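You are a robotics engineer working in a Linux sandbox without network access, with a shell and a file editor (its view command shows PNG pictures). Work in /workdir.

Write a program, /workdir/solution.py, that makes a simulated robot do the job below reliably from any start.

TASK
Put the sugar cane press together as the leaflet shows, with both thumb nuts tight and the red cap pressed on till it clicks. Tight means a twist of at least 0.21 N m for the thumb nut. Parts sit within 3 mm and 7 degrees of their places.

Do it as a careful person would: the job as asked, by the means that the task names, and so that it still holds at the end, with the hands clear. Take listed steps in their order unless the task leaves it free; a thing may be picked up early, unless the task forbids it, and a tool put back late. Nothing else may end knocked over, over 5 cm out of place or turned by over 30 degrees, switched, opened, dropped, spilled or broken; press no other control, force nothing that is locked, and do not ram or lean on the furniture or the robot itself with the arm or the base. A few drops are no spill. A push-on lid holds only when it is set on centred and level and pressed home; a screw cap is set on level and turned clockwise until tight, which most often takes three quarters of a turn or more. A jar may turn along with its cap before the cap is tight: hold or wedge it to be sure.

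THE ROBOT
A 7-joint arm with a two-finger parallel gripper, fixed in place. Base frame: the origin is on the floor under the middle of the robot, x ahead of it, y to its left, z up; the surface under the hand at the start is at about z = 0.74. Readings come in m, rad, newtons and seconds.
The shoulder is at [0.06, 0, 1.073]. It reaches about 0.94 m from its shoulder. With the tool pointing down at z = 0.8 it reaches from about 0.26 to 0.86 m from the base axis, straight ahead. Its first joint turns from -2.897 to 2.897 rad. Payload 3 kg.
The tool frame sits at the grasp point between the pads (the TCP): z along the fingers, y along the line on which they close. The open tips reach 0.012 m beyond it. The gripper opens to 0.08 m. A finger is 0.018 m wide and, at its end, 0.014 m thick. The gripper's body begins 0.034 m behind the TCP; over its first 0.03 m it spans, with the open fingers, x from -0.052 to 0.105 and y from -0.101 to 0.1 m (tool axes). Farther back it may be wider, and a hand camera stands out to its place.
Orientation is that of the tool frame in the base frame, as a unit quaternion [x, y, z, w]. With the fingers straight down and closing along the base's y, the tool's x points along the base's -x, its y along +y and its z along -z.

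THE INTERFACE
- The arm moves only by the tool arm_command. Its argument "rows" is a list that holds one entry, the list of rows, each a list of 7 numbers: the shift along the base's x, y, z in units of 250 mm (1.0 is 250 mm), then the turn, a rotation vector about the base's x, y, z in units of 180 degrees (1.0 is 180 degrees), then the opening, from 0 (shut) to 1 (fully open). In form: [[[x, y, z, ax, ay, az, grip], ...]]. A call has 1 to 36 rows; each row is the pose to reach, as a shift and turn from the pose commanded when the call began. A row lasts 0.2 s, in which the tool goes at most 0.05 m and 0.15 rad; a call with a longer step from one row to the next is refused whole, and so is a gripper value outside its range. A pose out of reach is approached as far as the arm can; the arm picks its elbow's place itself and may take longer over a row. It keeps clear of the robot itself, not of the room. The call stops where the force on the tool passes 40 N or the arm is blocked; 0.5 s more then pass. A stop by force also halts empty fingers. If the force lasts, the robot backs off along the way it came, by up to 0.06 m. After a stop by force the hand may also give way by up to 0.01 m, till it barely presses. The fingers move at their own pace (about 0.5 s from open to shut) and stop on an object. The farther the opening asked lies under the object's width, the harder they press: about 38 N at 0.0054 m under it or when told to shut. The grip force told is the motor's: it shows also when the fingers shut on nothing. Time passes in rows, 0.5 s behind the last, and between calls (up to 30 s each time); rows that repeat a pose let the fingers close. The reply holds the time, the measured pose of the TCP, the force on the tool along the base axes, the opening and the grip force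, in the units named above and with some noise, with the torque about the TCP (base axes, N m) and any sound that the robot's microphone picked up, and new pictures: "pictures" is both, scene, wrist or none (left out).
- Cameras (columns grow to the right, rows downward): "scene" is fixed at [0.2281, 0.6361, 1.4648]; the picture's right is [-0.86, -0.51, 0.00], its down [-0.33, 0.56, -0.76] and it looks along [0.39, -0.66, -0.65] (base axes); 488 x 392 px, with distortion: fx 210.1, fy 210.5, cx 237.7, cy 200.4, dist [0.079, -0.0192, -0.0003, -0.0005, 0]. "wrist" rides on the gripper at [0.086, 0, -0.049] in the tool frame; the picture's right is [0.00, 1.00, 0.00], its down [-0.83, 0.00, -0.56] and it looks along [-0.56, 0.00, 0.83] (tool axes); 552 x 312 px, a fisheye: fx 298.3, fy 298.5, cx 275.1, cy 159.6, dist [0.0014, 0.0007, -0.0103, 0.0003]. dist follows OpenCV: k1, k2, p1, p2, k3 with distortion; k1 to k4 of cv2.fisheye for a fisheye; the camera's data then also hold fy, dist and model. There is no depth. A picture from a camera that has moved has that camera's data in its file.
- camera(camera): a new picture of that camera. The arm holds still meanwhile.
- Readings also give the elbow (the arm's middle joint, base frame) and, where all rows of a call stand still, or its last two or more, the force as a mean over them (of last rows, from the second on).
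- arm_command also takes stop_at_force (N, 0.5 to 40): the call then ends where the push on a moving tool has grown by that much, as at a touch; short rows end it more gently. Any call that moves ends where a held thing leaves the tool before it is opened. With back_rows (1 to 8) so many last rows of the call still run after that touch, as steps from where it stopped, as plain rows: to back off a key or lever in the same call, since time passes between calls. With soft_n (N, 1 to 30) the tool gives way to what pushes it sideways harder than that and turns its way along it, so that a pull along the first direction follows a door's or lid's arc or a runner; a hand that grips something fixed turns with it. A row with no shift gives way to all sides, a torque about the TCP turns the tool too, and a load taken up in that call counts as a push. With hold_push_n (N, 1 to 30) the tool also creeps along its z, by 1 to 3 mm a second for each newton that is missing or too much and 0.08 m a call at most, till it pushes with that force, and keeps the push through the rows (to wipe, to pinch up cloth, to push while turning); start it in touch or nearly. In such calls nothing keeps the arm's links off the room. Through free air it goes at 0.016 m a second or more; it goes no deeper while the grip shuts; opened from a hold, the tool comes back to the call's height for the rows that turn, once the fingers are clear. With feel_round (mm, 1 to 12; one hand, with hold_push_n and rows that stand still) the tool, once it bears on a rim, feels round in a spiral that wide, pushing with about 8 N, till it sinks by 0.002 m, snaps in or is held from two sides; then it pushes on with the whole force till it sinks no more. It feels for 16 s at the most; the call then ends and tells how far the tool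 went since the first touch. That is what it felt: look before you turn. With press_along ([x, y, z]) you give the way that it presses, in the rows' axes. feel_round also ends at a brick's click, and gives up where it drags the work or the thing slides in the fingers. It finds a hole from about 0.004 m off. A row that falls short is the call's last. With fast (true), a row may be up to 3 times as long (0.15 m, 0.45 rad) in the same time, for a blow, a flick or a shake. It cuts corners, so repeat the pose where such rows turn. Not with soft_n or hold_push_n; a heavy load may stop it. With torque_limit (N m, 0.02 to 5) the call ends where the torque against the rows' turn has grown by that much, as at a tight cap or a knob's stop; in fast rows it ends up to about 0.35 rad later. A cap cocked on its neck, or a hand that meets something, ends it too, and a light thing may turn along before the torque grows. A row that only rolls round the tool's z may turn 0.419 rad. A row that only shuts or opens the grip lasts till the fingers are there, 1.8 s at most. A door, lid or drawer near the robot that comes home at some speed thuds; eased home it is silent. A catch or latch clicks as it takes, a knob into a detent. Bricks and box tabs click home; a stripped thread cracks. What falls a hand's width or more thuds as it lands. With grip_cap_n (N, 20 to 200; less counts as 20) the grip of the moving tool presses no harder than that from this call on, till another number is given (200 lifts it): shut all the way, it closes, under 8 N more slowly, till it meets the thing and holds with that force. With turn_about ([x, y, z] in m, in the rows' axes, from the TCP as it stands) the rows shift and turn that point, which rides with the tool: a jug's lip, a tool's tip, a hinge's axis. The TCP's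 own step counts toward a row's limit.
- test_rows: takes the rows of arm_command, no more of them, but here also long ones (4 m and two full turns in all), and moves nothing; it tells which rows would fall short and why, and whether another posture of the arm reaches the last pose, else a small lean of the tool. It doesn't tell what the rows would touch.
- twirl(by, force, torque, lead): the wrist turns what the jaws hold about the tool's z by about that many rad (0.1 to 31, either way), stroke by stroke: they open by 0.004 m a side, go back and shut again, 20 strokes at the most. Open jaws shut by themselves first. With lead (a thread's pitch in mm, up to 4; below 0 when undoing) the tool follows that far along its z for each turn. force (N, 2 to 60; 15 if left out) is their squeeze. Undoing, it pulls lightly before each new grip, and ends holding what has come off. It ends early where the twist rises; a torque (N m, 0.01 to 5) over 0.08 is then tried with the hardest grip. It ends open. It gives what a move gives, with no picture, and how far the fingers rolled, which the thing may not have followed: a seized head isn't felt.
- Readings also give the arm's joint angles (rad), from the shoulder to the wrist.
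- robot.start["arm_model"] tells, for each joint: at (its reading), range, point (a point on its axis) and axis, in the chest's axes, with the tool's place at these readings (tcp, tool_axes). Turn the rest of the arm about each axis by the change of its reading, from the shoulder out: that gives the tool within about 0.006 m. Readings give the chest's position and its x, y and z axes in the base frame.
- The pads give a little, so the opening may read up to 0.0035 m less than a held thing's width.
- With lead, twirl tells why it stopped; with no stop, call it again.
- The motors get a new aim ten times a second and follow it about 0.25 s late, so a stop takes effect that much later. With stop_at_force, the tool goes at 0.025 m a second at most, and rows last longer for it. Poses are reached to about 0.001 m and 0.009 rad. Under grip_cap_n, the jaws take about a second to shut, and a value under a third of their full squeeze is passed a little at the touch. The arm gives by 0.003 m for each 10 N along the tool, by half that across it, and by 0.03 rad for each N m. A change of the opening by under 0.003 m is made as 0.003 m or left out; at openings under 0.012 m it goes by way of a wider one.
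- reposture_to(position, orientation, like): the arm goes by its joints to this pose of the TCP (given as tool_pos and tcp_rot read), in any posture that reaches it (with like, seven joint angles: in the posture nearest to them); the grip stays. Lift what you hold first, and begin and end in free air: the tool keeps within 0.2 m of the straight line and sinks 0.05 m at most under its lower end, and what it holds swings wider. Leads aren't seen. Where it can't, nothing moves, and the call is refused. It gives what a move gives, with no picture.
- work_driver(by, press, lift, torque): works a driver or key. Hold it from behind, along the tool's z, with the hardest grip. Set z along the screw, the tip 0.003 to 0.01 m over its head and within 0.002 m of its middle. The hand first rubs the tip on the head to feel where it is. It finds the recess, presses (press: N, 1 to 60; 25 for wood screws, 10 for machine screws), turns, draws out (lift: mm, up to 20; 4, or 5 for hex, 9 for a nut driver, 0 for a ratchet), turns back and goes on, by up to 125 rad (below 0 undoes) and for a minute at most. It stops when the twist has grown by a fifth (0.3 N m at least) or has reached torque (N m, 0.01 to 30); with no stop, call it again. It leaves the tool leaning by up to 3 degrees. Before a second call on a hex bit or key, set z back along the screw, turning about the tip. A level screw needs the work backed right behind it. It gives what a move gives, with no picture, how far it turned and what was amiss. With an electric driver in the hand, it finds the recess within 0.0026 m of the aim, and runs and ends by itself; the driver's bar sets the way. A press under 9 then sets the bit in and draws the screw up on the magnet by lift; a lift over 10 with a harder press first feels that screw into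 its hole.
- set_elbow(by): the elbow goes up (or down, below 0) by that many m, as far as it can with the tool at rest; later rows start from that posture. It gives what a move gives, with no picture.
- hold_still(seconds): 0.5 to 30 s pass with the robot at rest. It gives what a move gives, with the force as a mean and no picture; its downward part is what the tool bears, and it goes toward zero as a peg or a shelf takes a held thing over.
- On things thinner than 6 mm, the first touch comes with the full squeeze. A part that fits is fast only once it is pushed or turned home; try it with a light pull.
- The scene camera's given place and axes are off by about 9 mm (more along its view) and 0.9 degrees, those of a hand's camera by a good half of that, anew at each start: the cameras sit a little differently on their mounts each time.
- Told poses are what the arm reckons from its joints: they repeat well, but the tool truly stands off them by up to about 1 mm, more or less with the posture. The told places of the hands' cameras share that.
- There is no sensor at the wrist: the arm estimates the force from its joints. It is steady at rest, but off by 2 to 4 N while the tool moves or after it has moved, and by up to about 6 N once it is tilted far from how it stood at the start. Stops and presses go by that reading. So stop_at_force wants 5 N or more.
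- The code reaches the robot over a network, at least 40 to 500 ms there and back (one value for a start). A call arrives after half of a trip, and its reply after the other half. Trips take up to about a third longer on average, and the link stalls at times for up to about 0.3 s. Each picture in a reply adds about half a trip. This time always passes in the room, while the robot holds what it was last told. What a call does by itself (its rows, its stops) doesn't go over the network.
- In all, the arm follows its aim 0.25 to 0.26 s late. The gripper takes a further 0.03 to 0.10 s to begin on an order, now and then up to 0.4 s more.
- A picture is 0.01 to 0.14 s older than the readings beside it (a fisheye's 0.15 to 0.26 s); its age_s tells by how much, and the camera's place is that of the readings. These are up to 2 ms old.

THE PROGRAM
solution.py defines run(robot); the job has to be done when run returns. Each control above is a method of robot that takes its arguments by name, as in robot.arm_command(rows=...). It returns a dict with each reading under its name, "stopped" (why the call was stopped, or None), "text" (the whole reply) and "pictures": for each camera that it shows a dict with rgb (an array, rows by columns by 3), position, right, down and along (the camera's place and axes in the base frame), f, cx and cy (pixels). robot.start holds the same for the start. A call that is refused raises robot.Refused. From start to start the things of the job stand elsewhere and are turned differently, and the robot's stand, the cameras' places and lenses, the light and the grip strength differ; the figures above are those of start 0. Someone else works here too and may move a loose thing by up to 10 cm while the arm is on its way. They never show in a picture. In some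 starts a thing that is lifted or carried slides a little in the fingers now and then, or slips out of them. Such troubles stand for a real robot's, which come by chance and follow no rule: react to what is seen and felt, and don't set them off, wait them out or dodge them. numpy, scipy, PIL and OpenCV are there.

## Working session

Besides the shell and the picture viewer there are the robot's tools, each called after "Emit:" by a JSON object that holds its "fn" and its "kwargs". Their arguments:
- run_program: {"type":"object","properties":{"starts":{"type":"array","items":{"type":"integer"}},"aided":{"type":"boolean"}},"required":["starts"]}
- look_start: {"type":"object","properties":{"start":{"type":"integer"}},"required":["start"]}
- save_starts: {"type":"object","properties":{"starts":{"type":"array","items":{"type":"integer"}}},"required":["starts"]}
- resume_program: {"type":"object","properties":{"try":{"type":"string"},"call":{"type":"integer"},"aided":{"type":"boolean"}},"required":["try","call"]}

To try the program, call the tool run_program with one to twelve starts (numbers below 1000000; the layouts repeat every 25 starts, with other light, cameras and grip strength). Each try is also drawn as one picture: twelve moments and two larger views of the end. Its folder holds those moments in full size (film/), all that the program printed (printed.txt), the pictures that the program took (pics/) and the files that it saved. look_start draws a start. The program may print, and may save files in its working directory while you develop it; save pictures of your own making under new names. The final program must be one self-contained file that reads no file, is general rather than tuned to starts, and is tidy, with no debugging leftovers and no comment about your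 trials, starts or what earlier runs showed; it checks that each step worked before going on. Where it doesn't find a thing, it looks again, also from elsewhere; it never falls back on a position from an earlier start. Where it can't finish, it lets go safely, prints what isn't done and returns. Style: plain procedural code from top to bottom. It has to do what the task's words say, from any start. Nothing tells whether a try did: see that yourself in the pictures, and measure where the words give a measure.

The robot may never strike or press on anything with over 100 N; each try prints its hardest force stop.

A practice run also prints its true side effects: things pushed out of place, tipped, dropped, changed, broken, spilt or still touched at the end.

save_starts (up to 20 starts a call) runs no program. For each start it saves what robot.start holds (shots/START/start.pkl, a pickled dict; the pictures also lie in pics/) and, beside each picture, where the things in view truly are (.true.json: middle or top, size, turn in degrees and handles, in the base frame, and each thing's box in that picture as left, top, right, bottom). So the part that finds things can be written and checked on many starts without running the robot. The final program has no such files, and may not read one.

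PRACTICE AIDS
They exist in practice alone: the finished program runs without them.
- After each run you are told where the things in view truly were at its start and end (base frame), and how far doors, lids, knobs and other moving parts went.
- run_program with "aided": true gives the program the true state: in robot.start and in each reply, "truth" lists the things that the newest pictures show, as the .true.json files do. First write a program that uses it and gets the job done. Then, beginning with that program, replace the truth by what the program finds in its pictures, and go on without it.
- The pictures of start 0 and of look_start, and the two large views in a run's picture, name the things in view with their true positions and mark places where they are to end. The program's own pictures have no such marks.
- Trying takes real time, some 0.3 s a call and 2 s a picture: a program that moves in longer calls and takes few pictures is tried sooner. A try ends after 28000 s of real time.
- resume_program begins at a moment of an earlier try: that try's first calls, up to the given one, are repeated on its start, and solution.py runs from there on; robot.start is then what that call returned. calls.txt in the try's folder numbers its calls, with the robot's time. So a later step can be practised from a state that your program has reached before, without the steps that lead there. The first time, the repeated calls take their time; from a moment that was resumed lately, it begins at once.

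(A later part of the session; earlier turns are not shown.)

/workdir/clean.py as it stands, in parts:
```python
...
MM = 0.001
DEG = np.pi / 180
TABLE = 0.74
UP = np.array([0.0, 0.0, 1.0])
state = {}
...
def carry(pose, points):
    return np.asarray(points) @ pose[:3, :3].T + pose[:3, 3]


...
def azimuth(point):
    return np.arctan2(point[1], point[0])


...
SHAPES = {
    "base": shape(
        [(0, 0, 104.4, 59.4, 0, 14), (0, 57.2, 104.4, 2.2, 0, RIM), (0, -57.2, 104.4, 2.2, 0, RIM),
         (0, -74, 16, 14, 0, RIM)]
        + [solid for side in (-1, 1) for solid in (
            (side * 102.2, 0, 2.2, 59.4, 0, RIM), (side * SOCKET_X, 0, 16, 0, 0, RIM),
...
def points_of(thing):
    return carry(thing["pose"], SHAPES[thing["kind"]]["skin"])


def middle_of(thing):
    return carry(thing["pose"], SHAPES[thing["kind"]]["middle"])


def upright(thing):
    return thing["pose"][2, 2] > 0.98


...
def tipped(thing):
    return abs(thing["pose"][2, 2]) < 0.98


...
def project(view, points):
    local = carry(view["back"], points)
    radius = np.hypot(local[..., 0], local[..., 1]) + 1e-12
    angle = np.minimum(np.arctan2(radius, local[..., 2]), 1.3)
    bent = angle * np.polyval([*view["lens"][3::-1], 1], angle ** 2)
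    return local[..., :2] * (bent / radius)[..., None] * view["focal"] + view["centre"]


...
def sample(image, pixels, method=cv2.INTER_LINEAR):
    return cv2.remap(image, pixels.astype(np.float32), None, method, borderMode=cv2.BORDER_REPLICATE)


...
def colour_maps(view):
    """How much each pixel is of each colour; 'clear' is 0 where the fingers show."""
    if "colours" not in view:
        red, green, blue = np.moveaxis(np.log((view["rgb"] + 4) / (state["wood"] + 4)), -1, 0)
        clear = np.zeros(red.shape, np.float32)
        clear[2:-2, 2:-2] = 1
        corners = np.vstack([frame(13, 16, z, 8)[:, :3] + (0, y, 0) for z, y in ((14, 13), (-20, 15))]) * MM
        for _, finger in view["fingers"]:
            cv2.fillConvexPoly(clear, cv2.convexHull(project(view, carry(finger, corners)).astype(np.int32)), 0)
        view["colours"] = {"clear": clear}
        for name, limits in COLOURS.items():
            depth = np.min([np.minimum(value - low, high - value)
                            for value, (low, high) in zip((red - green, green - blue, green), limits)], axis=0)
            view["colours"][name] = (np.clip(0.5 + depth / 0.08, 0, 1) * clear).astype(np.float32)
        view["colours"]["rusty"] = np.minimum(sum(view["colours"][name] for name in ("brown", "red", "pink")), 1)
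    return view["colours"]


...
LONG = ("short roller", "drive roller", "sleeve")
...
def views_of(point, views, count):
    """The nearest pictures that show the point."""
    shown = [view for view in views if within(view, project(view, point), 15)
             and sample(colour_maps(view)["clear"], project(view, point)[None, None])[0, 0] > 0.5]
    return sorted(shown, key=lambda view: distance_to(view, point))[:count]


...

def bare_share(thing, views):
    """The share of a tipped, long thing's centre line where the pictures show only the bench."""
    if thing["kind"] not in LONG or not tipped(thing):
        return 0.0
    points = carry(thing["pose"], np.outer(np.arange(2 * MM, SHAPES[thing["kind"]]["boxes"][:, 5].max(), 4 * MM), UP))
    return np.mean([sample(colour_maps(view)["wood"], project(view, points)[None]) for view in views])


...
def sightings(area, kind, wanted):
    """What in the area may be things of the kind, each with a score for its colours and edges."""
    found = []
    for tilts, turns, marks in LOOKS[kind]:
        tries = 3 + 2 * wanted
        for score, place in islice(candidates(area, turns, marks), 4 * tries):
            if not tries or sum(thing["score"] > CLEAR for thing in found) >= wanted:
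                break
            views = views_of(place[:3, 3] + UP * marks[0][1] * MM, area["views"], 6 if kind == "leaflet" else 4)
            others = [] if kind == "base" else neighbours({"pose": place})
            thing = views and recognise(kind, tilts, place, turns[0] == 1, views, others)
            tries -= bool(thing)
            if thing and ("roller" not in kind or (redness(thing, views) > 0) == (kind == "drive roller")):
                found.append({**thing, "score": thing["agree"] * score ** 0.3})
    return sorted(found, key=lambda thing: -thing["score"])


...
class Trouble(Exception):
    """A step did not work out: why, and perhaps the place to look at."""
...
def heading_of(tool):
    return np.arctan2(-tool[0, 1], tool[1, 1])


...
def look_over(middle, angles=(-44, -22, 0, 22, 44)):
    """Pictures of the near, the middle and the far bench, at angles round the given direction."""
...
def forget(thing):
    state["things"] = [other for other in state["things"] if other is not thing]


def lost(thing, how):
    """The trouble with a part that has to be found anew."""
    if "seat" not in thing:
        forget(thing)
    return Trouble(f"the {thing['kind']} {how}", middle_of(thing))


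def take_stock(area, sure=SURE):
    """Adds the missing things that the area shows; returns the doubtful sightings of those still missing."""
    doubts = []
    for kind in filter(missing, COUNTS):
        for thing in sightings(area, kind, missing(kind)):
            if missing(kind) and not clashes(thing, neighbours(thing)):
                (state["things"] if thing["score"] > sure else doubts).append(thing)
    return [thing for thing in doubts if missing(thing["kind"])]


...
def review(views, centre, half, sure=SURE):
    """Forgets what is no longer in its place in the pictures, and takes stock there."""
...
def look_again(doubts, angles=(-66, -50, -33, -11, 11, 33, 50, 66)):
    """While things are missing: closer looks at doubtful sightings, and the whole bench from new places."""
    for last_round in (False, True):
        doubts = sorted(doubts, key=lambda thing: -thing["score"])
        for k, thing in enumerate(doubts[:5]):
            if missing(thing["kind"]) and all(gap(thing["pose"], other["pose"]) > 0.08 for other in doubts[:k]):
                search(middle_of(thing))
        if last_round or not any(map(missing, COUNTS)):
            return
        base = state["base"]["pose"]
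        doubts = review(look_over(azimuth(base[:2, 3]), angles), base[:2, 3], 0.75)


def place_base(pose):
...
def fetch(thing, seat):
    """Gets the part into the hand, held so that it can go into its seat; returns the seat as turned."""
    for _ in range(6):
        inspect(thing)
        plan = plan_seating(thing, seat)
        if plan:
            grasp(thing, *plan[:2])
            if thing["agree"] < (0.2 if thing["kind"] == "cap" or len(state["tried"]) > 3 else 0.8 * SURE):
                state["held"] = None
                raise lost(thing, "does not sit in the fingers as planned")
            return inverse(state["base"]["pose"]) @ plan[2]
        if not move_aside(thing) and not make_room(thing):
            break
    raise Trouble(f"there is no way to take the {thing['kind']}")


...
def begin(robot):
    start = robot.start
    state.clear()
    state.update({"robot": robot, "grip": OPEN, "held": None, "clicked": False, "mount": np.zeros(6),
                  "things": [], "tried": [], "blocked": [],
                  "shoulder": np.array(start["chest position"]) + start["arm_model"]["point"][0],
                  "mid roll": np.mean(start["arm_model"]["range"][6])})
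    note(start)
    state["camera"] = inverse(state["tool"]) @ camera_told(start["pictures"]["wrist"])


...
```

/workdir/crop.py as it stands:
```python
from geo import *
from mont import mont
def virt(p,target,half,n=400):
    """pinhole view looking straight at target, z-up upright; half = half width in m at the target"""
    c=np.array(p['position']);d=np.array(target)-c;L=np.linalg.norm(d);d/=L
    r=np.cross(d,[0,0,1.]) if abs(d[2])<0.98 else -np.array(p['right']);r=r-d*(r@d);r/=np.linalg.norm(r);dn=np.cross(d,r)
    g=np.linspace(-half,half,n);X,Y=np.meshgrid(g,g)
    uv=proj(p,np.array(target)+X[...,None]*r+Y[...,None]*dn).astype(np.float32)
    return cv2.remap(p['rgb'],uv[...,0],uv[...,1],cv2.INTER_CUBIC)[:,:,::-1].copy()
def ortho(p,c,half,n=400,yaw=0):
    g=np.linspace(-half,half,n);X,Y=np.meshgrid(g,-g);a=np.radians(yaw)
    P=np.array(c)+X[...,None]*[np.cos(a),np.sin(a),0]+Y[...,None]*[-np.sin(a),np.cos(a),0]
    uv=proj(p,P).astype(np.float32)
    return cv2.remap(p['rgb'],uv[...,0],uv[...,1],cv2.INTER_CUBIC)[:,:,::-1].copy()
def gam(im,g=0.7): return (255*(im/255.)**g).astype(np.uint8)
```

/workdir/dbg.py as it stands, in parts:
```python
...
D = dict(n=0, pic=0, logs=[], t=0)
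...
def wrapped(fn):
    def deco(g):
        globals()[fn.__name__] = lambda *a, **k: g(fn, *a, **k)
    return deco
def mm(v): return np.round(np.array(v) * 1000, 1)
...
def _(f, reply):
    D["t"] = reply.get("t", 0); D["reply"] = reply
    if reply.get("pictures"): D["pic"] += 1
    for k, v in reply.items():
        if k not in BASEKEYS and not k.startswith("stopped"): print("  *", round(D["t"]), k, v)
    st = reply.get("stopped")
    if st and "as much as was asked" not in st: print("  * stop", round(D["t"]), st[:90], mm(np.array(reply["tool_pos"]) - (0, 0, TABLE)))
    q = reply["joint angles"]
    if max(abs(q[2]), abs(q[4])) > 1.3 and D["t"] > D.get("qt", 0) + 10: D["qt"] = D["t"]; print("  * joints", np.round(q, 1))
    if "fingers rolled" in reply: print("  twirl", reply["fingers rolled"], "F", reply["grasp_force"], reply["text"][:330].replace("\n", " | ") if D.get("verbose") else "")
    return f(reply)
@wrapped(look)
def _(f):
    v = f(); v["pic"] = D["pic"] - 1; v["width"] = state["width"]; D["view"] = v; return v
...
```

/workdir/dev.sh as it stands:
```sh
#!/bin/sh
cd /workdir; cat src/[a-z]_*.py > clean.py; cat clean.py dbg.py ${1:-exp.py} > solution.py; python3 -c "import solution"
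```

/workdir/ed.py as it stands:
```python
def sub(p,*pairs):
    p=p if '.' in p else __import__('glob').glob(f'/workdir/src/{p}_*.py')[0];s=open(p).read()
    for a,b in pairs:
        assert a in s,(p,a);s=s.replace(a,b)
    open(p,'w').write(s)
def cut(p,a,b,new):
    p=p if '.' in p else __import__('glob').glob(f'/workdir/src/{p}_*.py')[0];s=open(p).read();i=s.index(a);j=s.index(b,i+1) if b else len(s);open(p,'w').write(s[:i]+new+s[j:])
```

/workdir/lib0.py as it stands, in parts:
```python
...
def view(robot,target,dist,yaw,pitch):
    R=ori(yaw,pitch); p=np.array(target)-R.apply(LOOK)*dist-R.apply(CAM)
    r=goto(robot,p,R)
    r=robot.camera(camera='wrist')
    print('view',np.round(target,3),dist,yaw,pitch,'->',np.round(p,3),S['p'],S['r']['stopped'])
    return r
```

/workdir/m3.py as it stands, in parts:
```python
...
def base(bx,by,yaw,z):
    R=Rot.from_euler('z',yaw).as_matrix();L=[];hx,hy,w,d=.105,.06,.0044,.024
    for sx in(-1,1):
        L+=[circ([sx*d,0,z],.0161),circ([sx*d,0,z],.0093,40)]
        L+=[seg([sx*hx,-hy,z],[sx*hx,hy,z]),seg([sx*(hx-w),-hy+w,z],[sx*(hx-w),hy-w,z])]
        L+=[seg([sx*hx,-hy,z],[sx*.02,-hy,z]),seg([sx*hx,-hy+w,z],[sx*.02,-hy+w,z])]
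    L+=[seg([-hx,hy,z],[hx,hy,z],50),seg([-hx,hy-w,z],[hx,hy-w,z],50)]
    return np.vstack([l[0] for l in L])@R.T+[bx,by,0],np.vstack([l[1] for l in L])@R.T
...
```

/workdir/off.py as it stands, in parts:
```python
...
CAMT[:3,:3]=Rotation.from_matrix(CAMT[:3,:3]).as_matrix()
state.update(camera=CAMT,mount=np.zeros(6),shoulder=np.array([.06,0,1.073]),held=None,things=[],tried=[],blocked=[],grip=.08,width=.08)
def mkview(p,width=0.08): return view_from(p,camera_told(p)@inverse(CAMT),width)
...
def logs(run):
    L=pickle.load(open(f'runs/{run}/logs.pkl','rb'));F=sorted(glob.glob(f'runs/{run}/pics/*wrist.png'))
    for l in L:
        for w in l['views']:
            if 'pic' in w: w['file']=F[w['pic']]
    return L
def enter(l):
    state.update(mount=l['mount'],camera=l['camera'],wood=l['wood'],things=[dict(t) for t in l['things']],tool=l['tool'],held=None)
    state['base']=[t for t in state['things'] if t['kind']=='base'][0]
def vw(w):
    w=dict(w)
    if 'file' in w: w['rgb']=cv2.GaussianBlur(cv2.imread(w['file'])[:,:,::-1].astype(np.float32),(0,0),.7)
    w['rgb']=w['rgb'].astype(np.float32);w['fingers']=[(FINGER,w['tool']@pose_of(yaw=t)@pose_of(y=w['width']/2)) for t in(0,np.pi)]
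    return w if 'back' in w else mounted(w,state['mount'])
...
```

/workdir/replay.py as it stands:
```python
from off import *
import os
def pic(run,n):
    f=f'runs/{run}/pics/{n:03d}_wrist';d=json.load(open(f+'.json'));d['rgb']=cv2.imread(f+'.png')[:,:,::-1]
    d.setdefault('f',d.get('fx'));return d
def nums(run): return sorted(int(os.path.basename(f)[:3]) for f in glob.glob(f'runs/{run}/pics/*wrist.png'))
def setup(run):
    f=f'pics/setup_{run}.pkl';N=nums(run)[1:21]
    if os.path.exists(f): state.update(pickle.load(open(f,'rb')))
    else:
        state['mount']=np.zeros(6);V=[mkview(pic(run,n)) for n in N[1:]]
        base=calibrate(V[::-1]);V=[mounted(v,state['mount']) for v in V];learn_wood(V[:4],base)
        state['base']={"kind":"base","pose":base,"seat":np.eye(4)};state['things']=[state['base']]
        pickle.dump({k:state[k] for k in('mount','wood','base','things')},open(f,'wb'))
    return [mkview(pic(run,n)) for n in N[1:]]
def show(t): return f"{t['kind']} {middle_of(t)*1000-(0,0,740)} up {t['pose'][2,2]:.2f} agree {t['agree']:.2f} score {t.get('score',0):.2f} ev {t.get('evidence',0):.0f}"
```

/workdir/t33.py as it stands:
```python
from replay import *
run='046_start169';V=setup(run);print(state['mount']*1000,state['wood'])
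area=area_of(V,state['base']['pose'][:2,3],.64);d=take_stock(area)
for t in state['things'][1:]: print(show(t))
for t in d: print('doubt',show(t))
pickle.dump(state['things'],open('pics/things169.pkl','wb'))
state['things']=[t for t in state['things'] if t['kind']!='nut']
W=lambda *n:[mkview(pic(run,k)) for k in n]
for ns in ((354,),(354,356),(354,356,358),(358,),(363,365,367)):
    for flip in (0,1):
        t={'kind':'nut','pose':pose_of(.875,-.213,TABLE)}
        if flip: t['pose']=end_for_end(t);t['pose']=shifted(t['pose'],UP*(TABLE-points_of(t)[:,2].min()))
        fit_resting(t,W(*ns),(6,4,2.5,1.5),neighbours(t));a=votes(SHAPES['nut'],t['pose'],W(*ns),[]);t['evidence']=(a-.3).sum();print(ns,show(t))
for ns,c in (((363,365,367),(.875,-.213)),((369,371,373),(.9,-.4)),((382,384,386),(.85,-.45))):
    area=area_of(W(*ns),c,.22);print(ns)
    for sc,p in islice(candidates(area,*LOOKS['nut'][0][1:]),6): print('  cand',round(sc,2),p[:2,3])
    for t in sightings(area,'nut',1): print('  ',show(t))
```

```bash
cd /workdir && python3 - <<'E'
from ed import *
sub('d',
('''        view["colours"]["rusty"] = ''','''        view["colours"]["black"] *= 1 - view["colours"]["wood"]
        view["colours"]["rusty"] = '''),
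('''def bare_share(thing, views):
    """The share of a tipped, long thing's centre line where the pictures show only the bench."""
    if thing["kind"] not in LONG or not tipped(thing):
        return 0.0
    points = carry(thing["pose"], np.outer(np.arange(2 * MM, SHAPES[thing["kind"]]["boxes"][:, 5].max(), 4 * MM), UP))
    return np.mean([sample(colour_maps(view)["wood"], project(view, points)[None]) for view in views])
''','''def wood_share(points, views):
    return np.mean([sample(colour_maps(view)["wood"], project(view, points)[None]) for view in views])


def bare_share(thing, views):
    """The share of a tipped, long thing's centre line where the pictures show only the bench."""
    if thing["kind"] not in LONG or not tipped(thing):
        return 0.0
    heights = np.arange(2 * MM, SHAPES[thing["kind"]]["boxes"][:, 5].max(), 4 * MM)
    return wood_share(carry(thing["pose"], np.outer(heights, UP)), views)


def solidity(thing, views):
    """How well the thing hides the bench (0 to 1); but the holder is of wood, and sleeves mirror it."""
    if thing["kind"] in ("holder", "sleeve"):
        return 1.0
    return np.clip((0.85 - wood_share(points_of(thing), views)) / 0.4, 0, 1)
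'''),
('''"score": thing["agree"] * score ** 0.3})''','''"score": thing["agree"] * solidity(thing, views) * score ** 0.3})'''))
sub('f',
('''    if "seat" not in thing:
        forget(thing)
    return Trouble(f"the {thing['kind']} {how}", middle_of(thing))
''','''    if "seat" not in thing:
        forget(thing)
        state["lost"].append((thing["kind"], middle_of(thing)))
    return Trouble(f"the {thing['kind']} {how}", middle_of(thing))


def trust(thing):
    """A sighting counts for less at a place where such a thing has been lost more than once."""
    losses = sum(kind == thing["kind"] and np.linalg.norm(point - middle_of(thing)) < 0.02
                 for kind, point in state["lost"])
    return 0.7 ** max(losses - 1, 0)
'''),
('''(state["things"] if thing["score"] > sure else doubts).append(thing)''','''(state["things"] if thing["score"] * trust(thing) > sure else doubts).append(thing)'''),
('''        doubts = review(look_over(azimuth(base[:2, 3]), angles), base[:2, 3], 0.75)
''','''        doubts = review(look_over(azimuth(base[:2, 3]), angles), base[:2, 3], 0.75)
        state["lost"] = []
'''))
sub('g',('''    raise Trouble(f"there is no way to take the {thing['kind']}")''','''    raise lost(thing, "cannot be taken as it lies")'''))
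sub('h',('''"things": [], "tried": [], "blocked": [],''','''"things": [], "lost": [], "tried": [], "blocked": [],'''))
sub('off.py',("things=[],tried=[]","things=[],lost=[],tried=[]"))
E
cat src/[a-z]_*.py > clean.py; OMP_NUM_THREADS=1 python3 t33.py | grep -E "nut|cand|^\(" | grep -v "up -1.00"
```

```text
nut [ 785.02 -295.75    8.76] up 1.00 agree 0.83 score 0.81 ev 291
nut [ 875.15 -213.82    8.76] up 1.00 agree 0.85 score 0.77 ev 310
(354,) nut [ 875.03 -213.87    8.76] up 1.00 agree 0.67 score 0.00 ev 49
(354, 356) nut [ 874.9  -213.86    8.76] up 1.00 agree 0.70 score 0.00 ev 99
(354, 356, 358) nut [ 874.77 -213.78    8.76] up 1.00 agree 0.71 score 0.00 ev 152
(358,) nut [ 874.64 -213.72    8.76] up 1.00 agree 0.72 score 0.00 ev 60
(363, 365, 367) nut [ 874.8  -213.93    8.76] up 1.00 agree 0.71 score 0.00 ev 147
(363, 365, 367)
  cand 0.85 [ 0.88 -0.21]
  cand 0.52 [ 0.79 -0.17]
  cand 0.35 [ 0.7  -0.03]
  cand 0.24 [ 0.89 -0.08]
  cand 0.22 [ 1.05 -0.23]
  cand 0.22 [ 0.87 -0.15]
   nut [ 874.82 -213.94    8.76] up 1.00 agree 0.70 score 0.67 ev 166
(369, 371, 373)
  cand 0.88 [ 0.88 -0.22]
  cand 0.29 [ 0.98 -0.58]
  cand 0.25 [ 1.04 -0.31]
  cand 0.23 [ 1.04 -0.26]
  cand 0.19 [ 1.04 -0.4 ]
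  cand 0.18 [ 1.04 -0.21]
   nut [ 875.22 -213.67    8.76] up 1.00 agree 0.81 score 0.78 ev 213
(382, 384, 386)
  cand 0.26 [ 1.   -0.56]
  cand 0.26 [ 1.04 -0.35]
  cand 0.23 [ 1.03 -0.51]
  cand 0.18 [ 0.98 -0.59]
  cand 0.17 [ 0.95 -0.64]
  cand 0.16 [ 1.04 -0.24]
   nut [1012.26 -560.93   12.54] up 0.73 agree 0.46 score 0.31 ev 71
   nut [ 985.57 -592.98   12.54] up 0.73 agree 0.35 score 0.21 ev 24
   nut [1031.41 -508.73   14.3 ] up 0.00 agree 0.32 score 0.21 ev 11
   nut [1038.21 -347.31   12.54] up 0.73 agree 0.26 score 0.15 ev -13
   nut [ 951.77 -628.33   12.54] up 0.73 agree 0.27 score 0.07 ev -9
```

```bash
cd /workdir && cat > t38.py <<'E'
from replay import *
import collections
S=collections.defaultdict(list)
for f in sorted(glob.glob('runs/04[0-3]_*/logs.pkl')+glob.glob('runs/03[89]_*/logs.pkl')):
    run=f.split('/')[1]
    try: L=logs(run)
    except Exception as e: continue
    for i,l in enumerate(L):
        if l['tag']=='stock' and i>0:
            try: enter(l)
            except Exception: continue
            V=None
            for t in l['things']:
                if not upright(t) and t.get('agree',0)>.4 and t['kind']!='sleeve':
                    V=V or [vw(w) for w in l['views']];vs=views_of(middle_of(t),V,4)
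                    if len(vs)>1: S[t['kind']].append((round(float(wood_share(points_of(t),vs)),2),round(t['agree'],2),run[:3]+':'+run[9:],l['n']))
for k,v in S.items(): print(k,len(v),sorted(v)[::-1][:6])
E
OMP_NUM_THREADS=1 timeout 500 python3 t38.py 2>&1 | sed 's/np.float64//g' | cut -c1-420
```

```text
drive roller 17 [(0.22, np.float32(0.45), '039:24', 17), (0.17, np.float32(0.58), '038:100', 46), (0.14, np.float32(0.56), '042:24', 46), (0.13, np.float32(0.68), '038:100', 60), (0.13, np.float32(0.68), '038:100', 48), (0.13, np.float32(0.56), '038:124', 32)]
short roller 34 [(0.29, np.float32(0.66), '042:24', 39), (0.27, np.float32(0.64), '041:3', 64), (0.24, np.float32(0.64), '042:3', 19), (0.21, np.float32(0.71), '039:0', 4), (0.21, np.float32(0.62), '042:0', 18), (0.21, np.float32(0.46), '038:100', 74)]
cap 3 [(0.03, np.float32(0.77), '038:121', 111), (0.01, np.float32(0.71), '041:16', 53), (0.01, np.float32(0.65), '041:3', 64)]
nut 2 [(0.22, np.float32(0.8), '043:146', 68), (0.17, np.float32(0.8), '040:131', 68)]
bush 9 [(0.1, np.float32(0.75), '041:3', 32), (0.1, np.float32(0.71), '041:3', 16), (0.1, np.float32(0.69), '043:142', 6), (0.08, np.float32(0.72), '041:16', 15), (0.07, np.float32(0.79), '040:133', 19), (0.07, np.float32(0.64), '041:3', 26)]
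crank 2 [(0.17, np.float32(0.53), '043:142', 131), (0.15, np.float32(0.61), '041:2', 67)]
```

```bash
cd /workdir && python3 - <<'E'
s=open('dbg.py').read()
s=s.replace('''    q = reply["joint angles"]
''','''    if np.linalg.norm(reply["contact_force"]) > 22: print("  * force", round(D["t"]), reply["contact_force"], mm(np.array(reply["tool_pos"]) - (0, 0, TABLE)))
    q = reply["joint angles"]
''')
s=s.replace('''@wrapped(look)
''','''@wrapped(move)
def _(f, *path, **k):
    try: f(*path, **k)
    except Trouble:
        print("  * short", round(D["t"]), "at", mm(state["tool"][:3,3] - (0, 0, TABLE)), "goal", mm(path[-1][:3,3] - (0, 0, TABLE)), "head", round(heading_of(state["tool"])/DEG), round(heading_of(path[-1])/DEG), np.round(state["joints"], 2)); raise
@wrapped(look)
''',1)
open('dbg.py','w').write(s)
E
./dev.sh && rm -rf src_047 && cp -r src src_047
```

```text
(no output)
```

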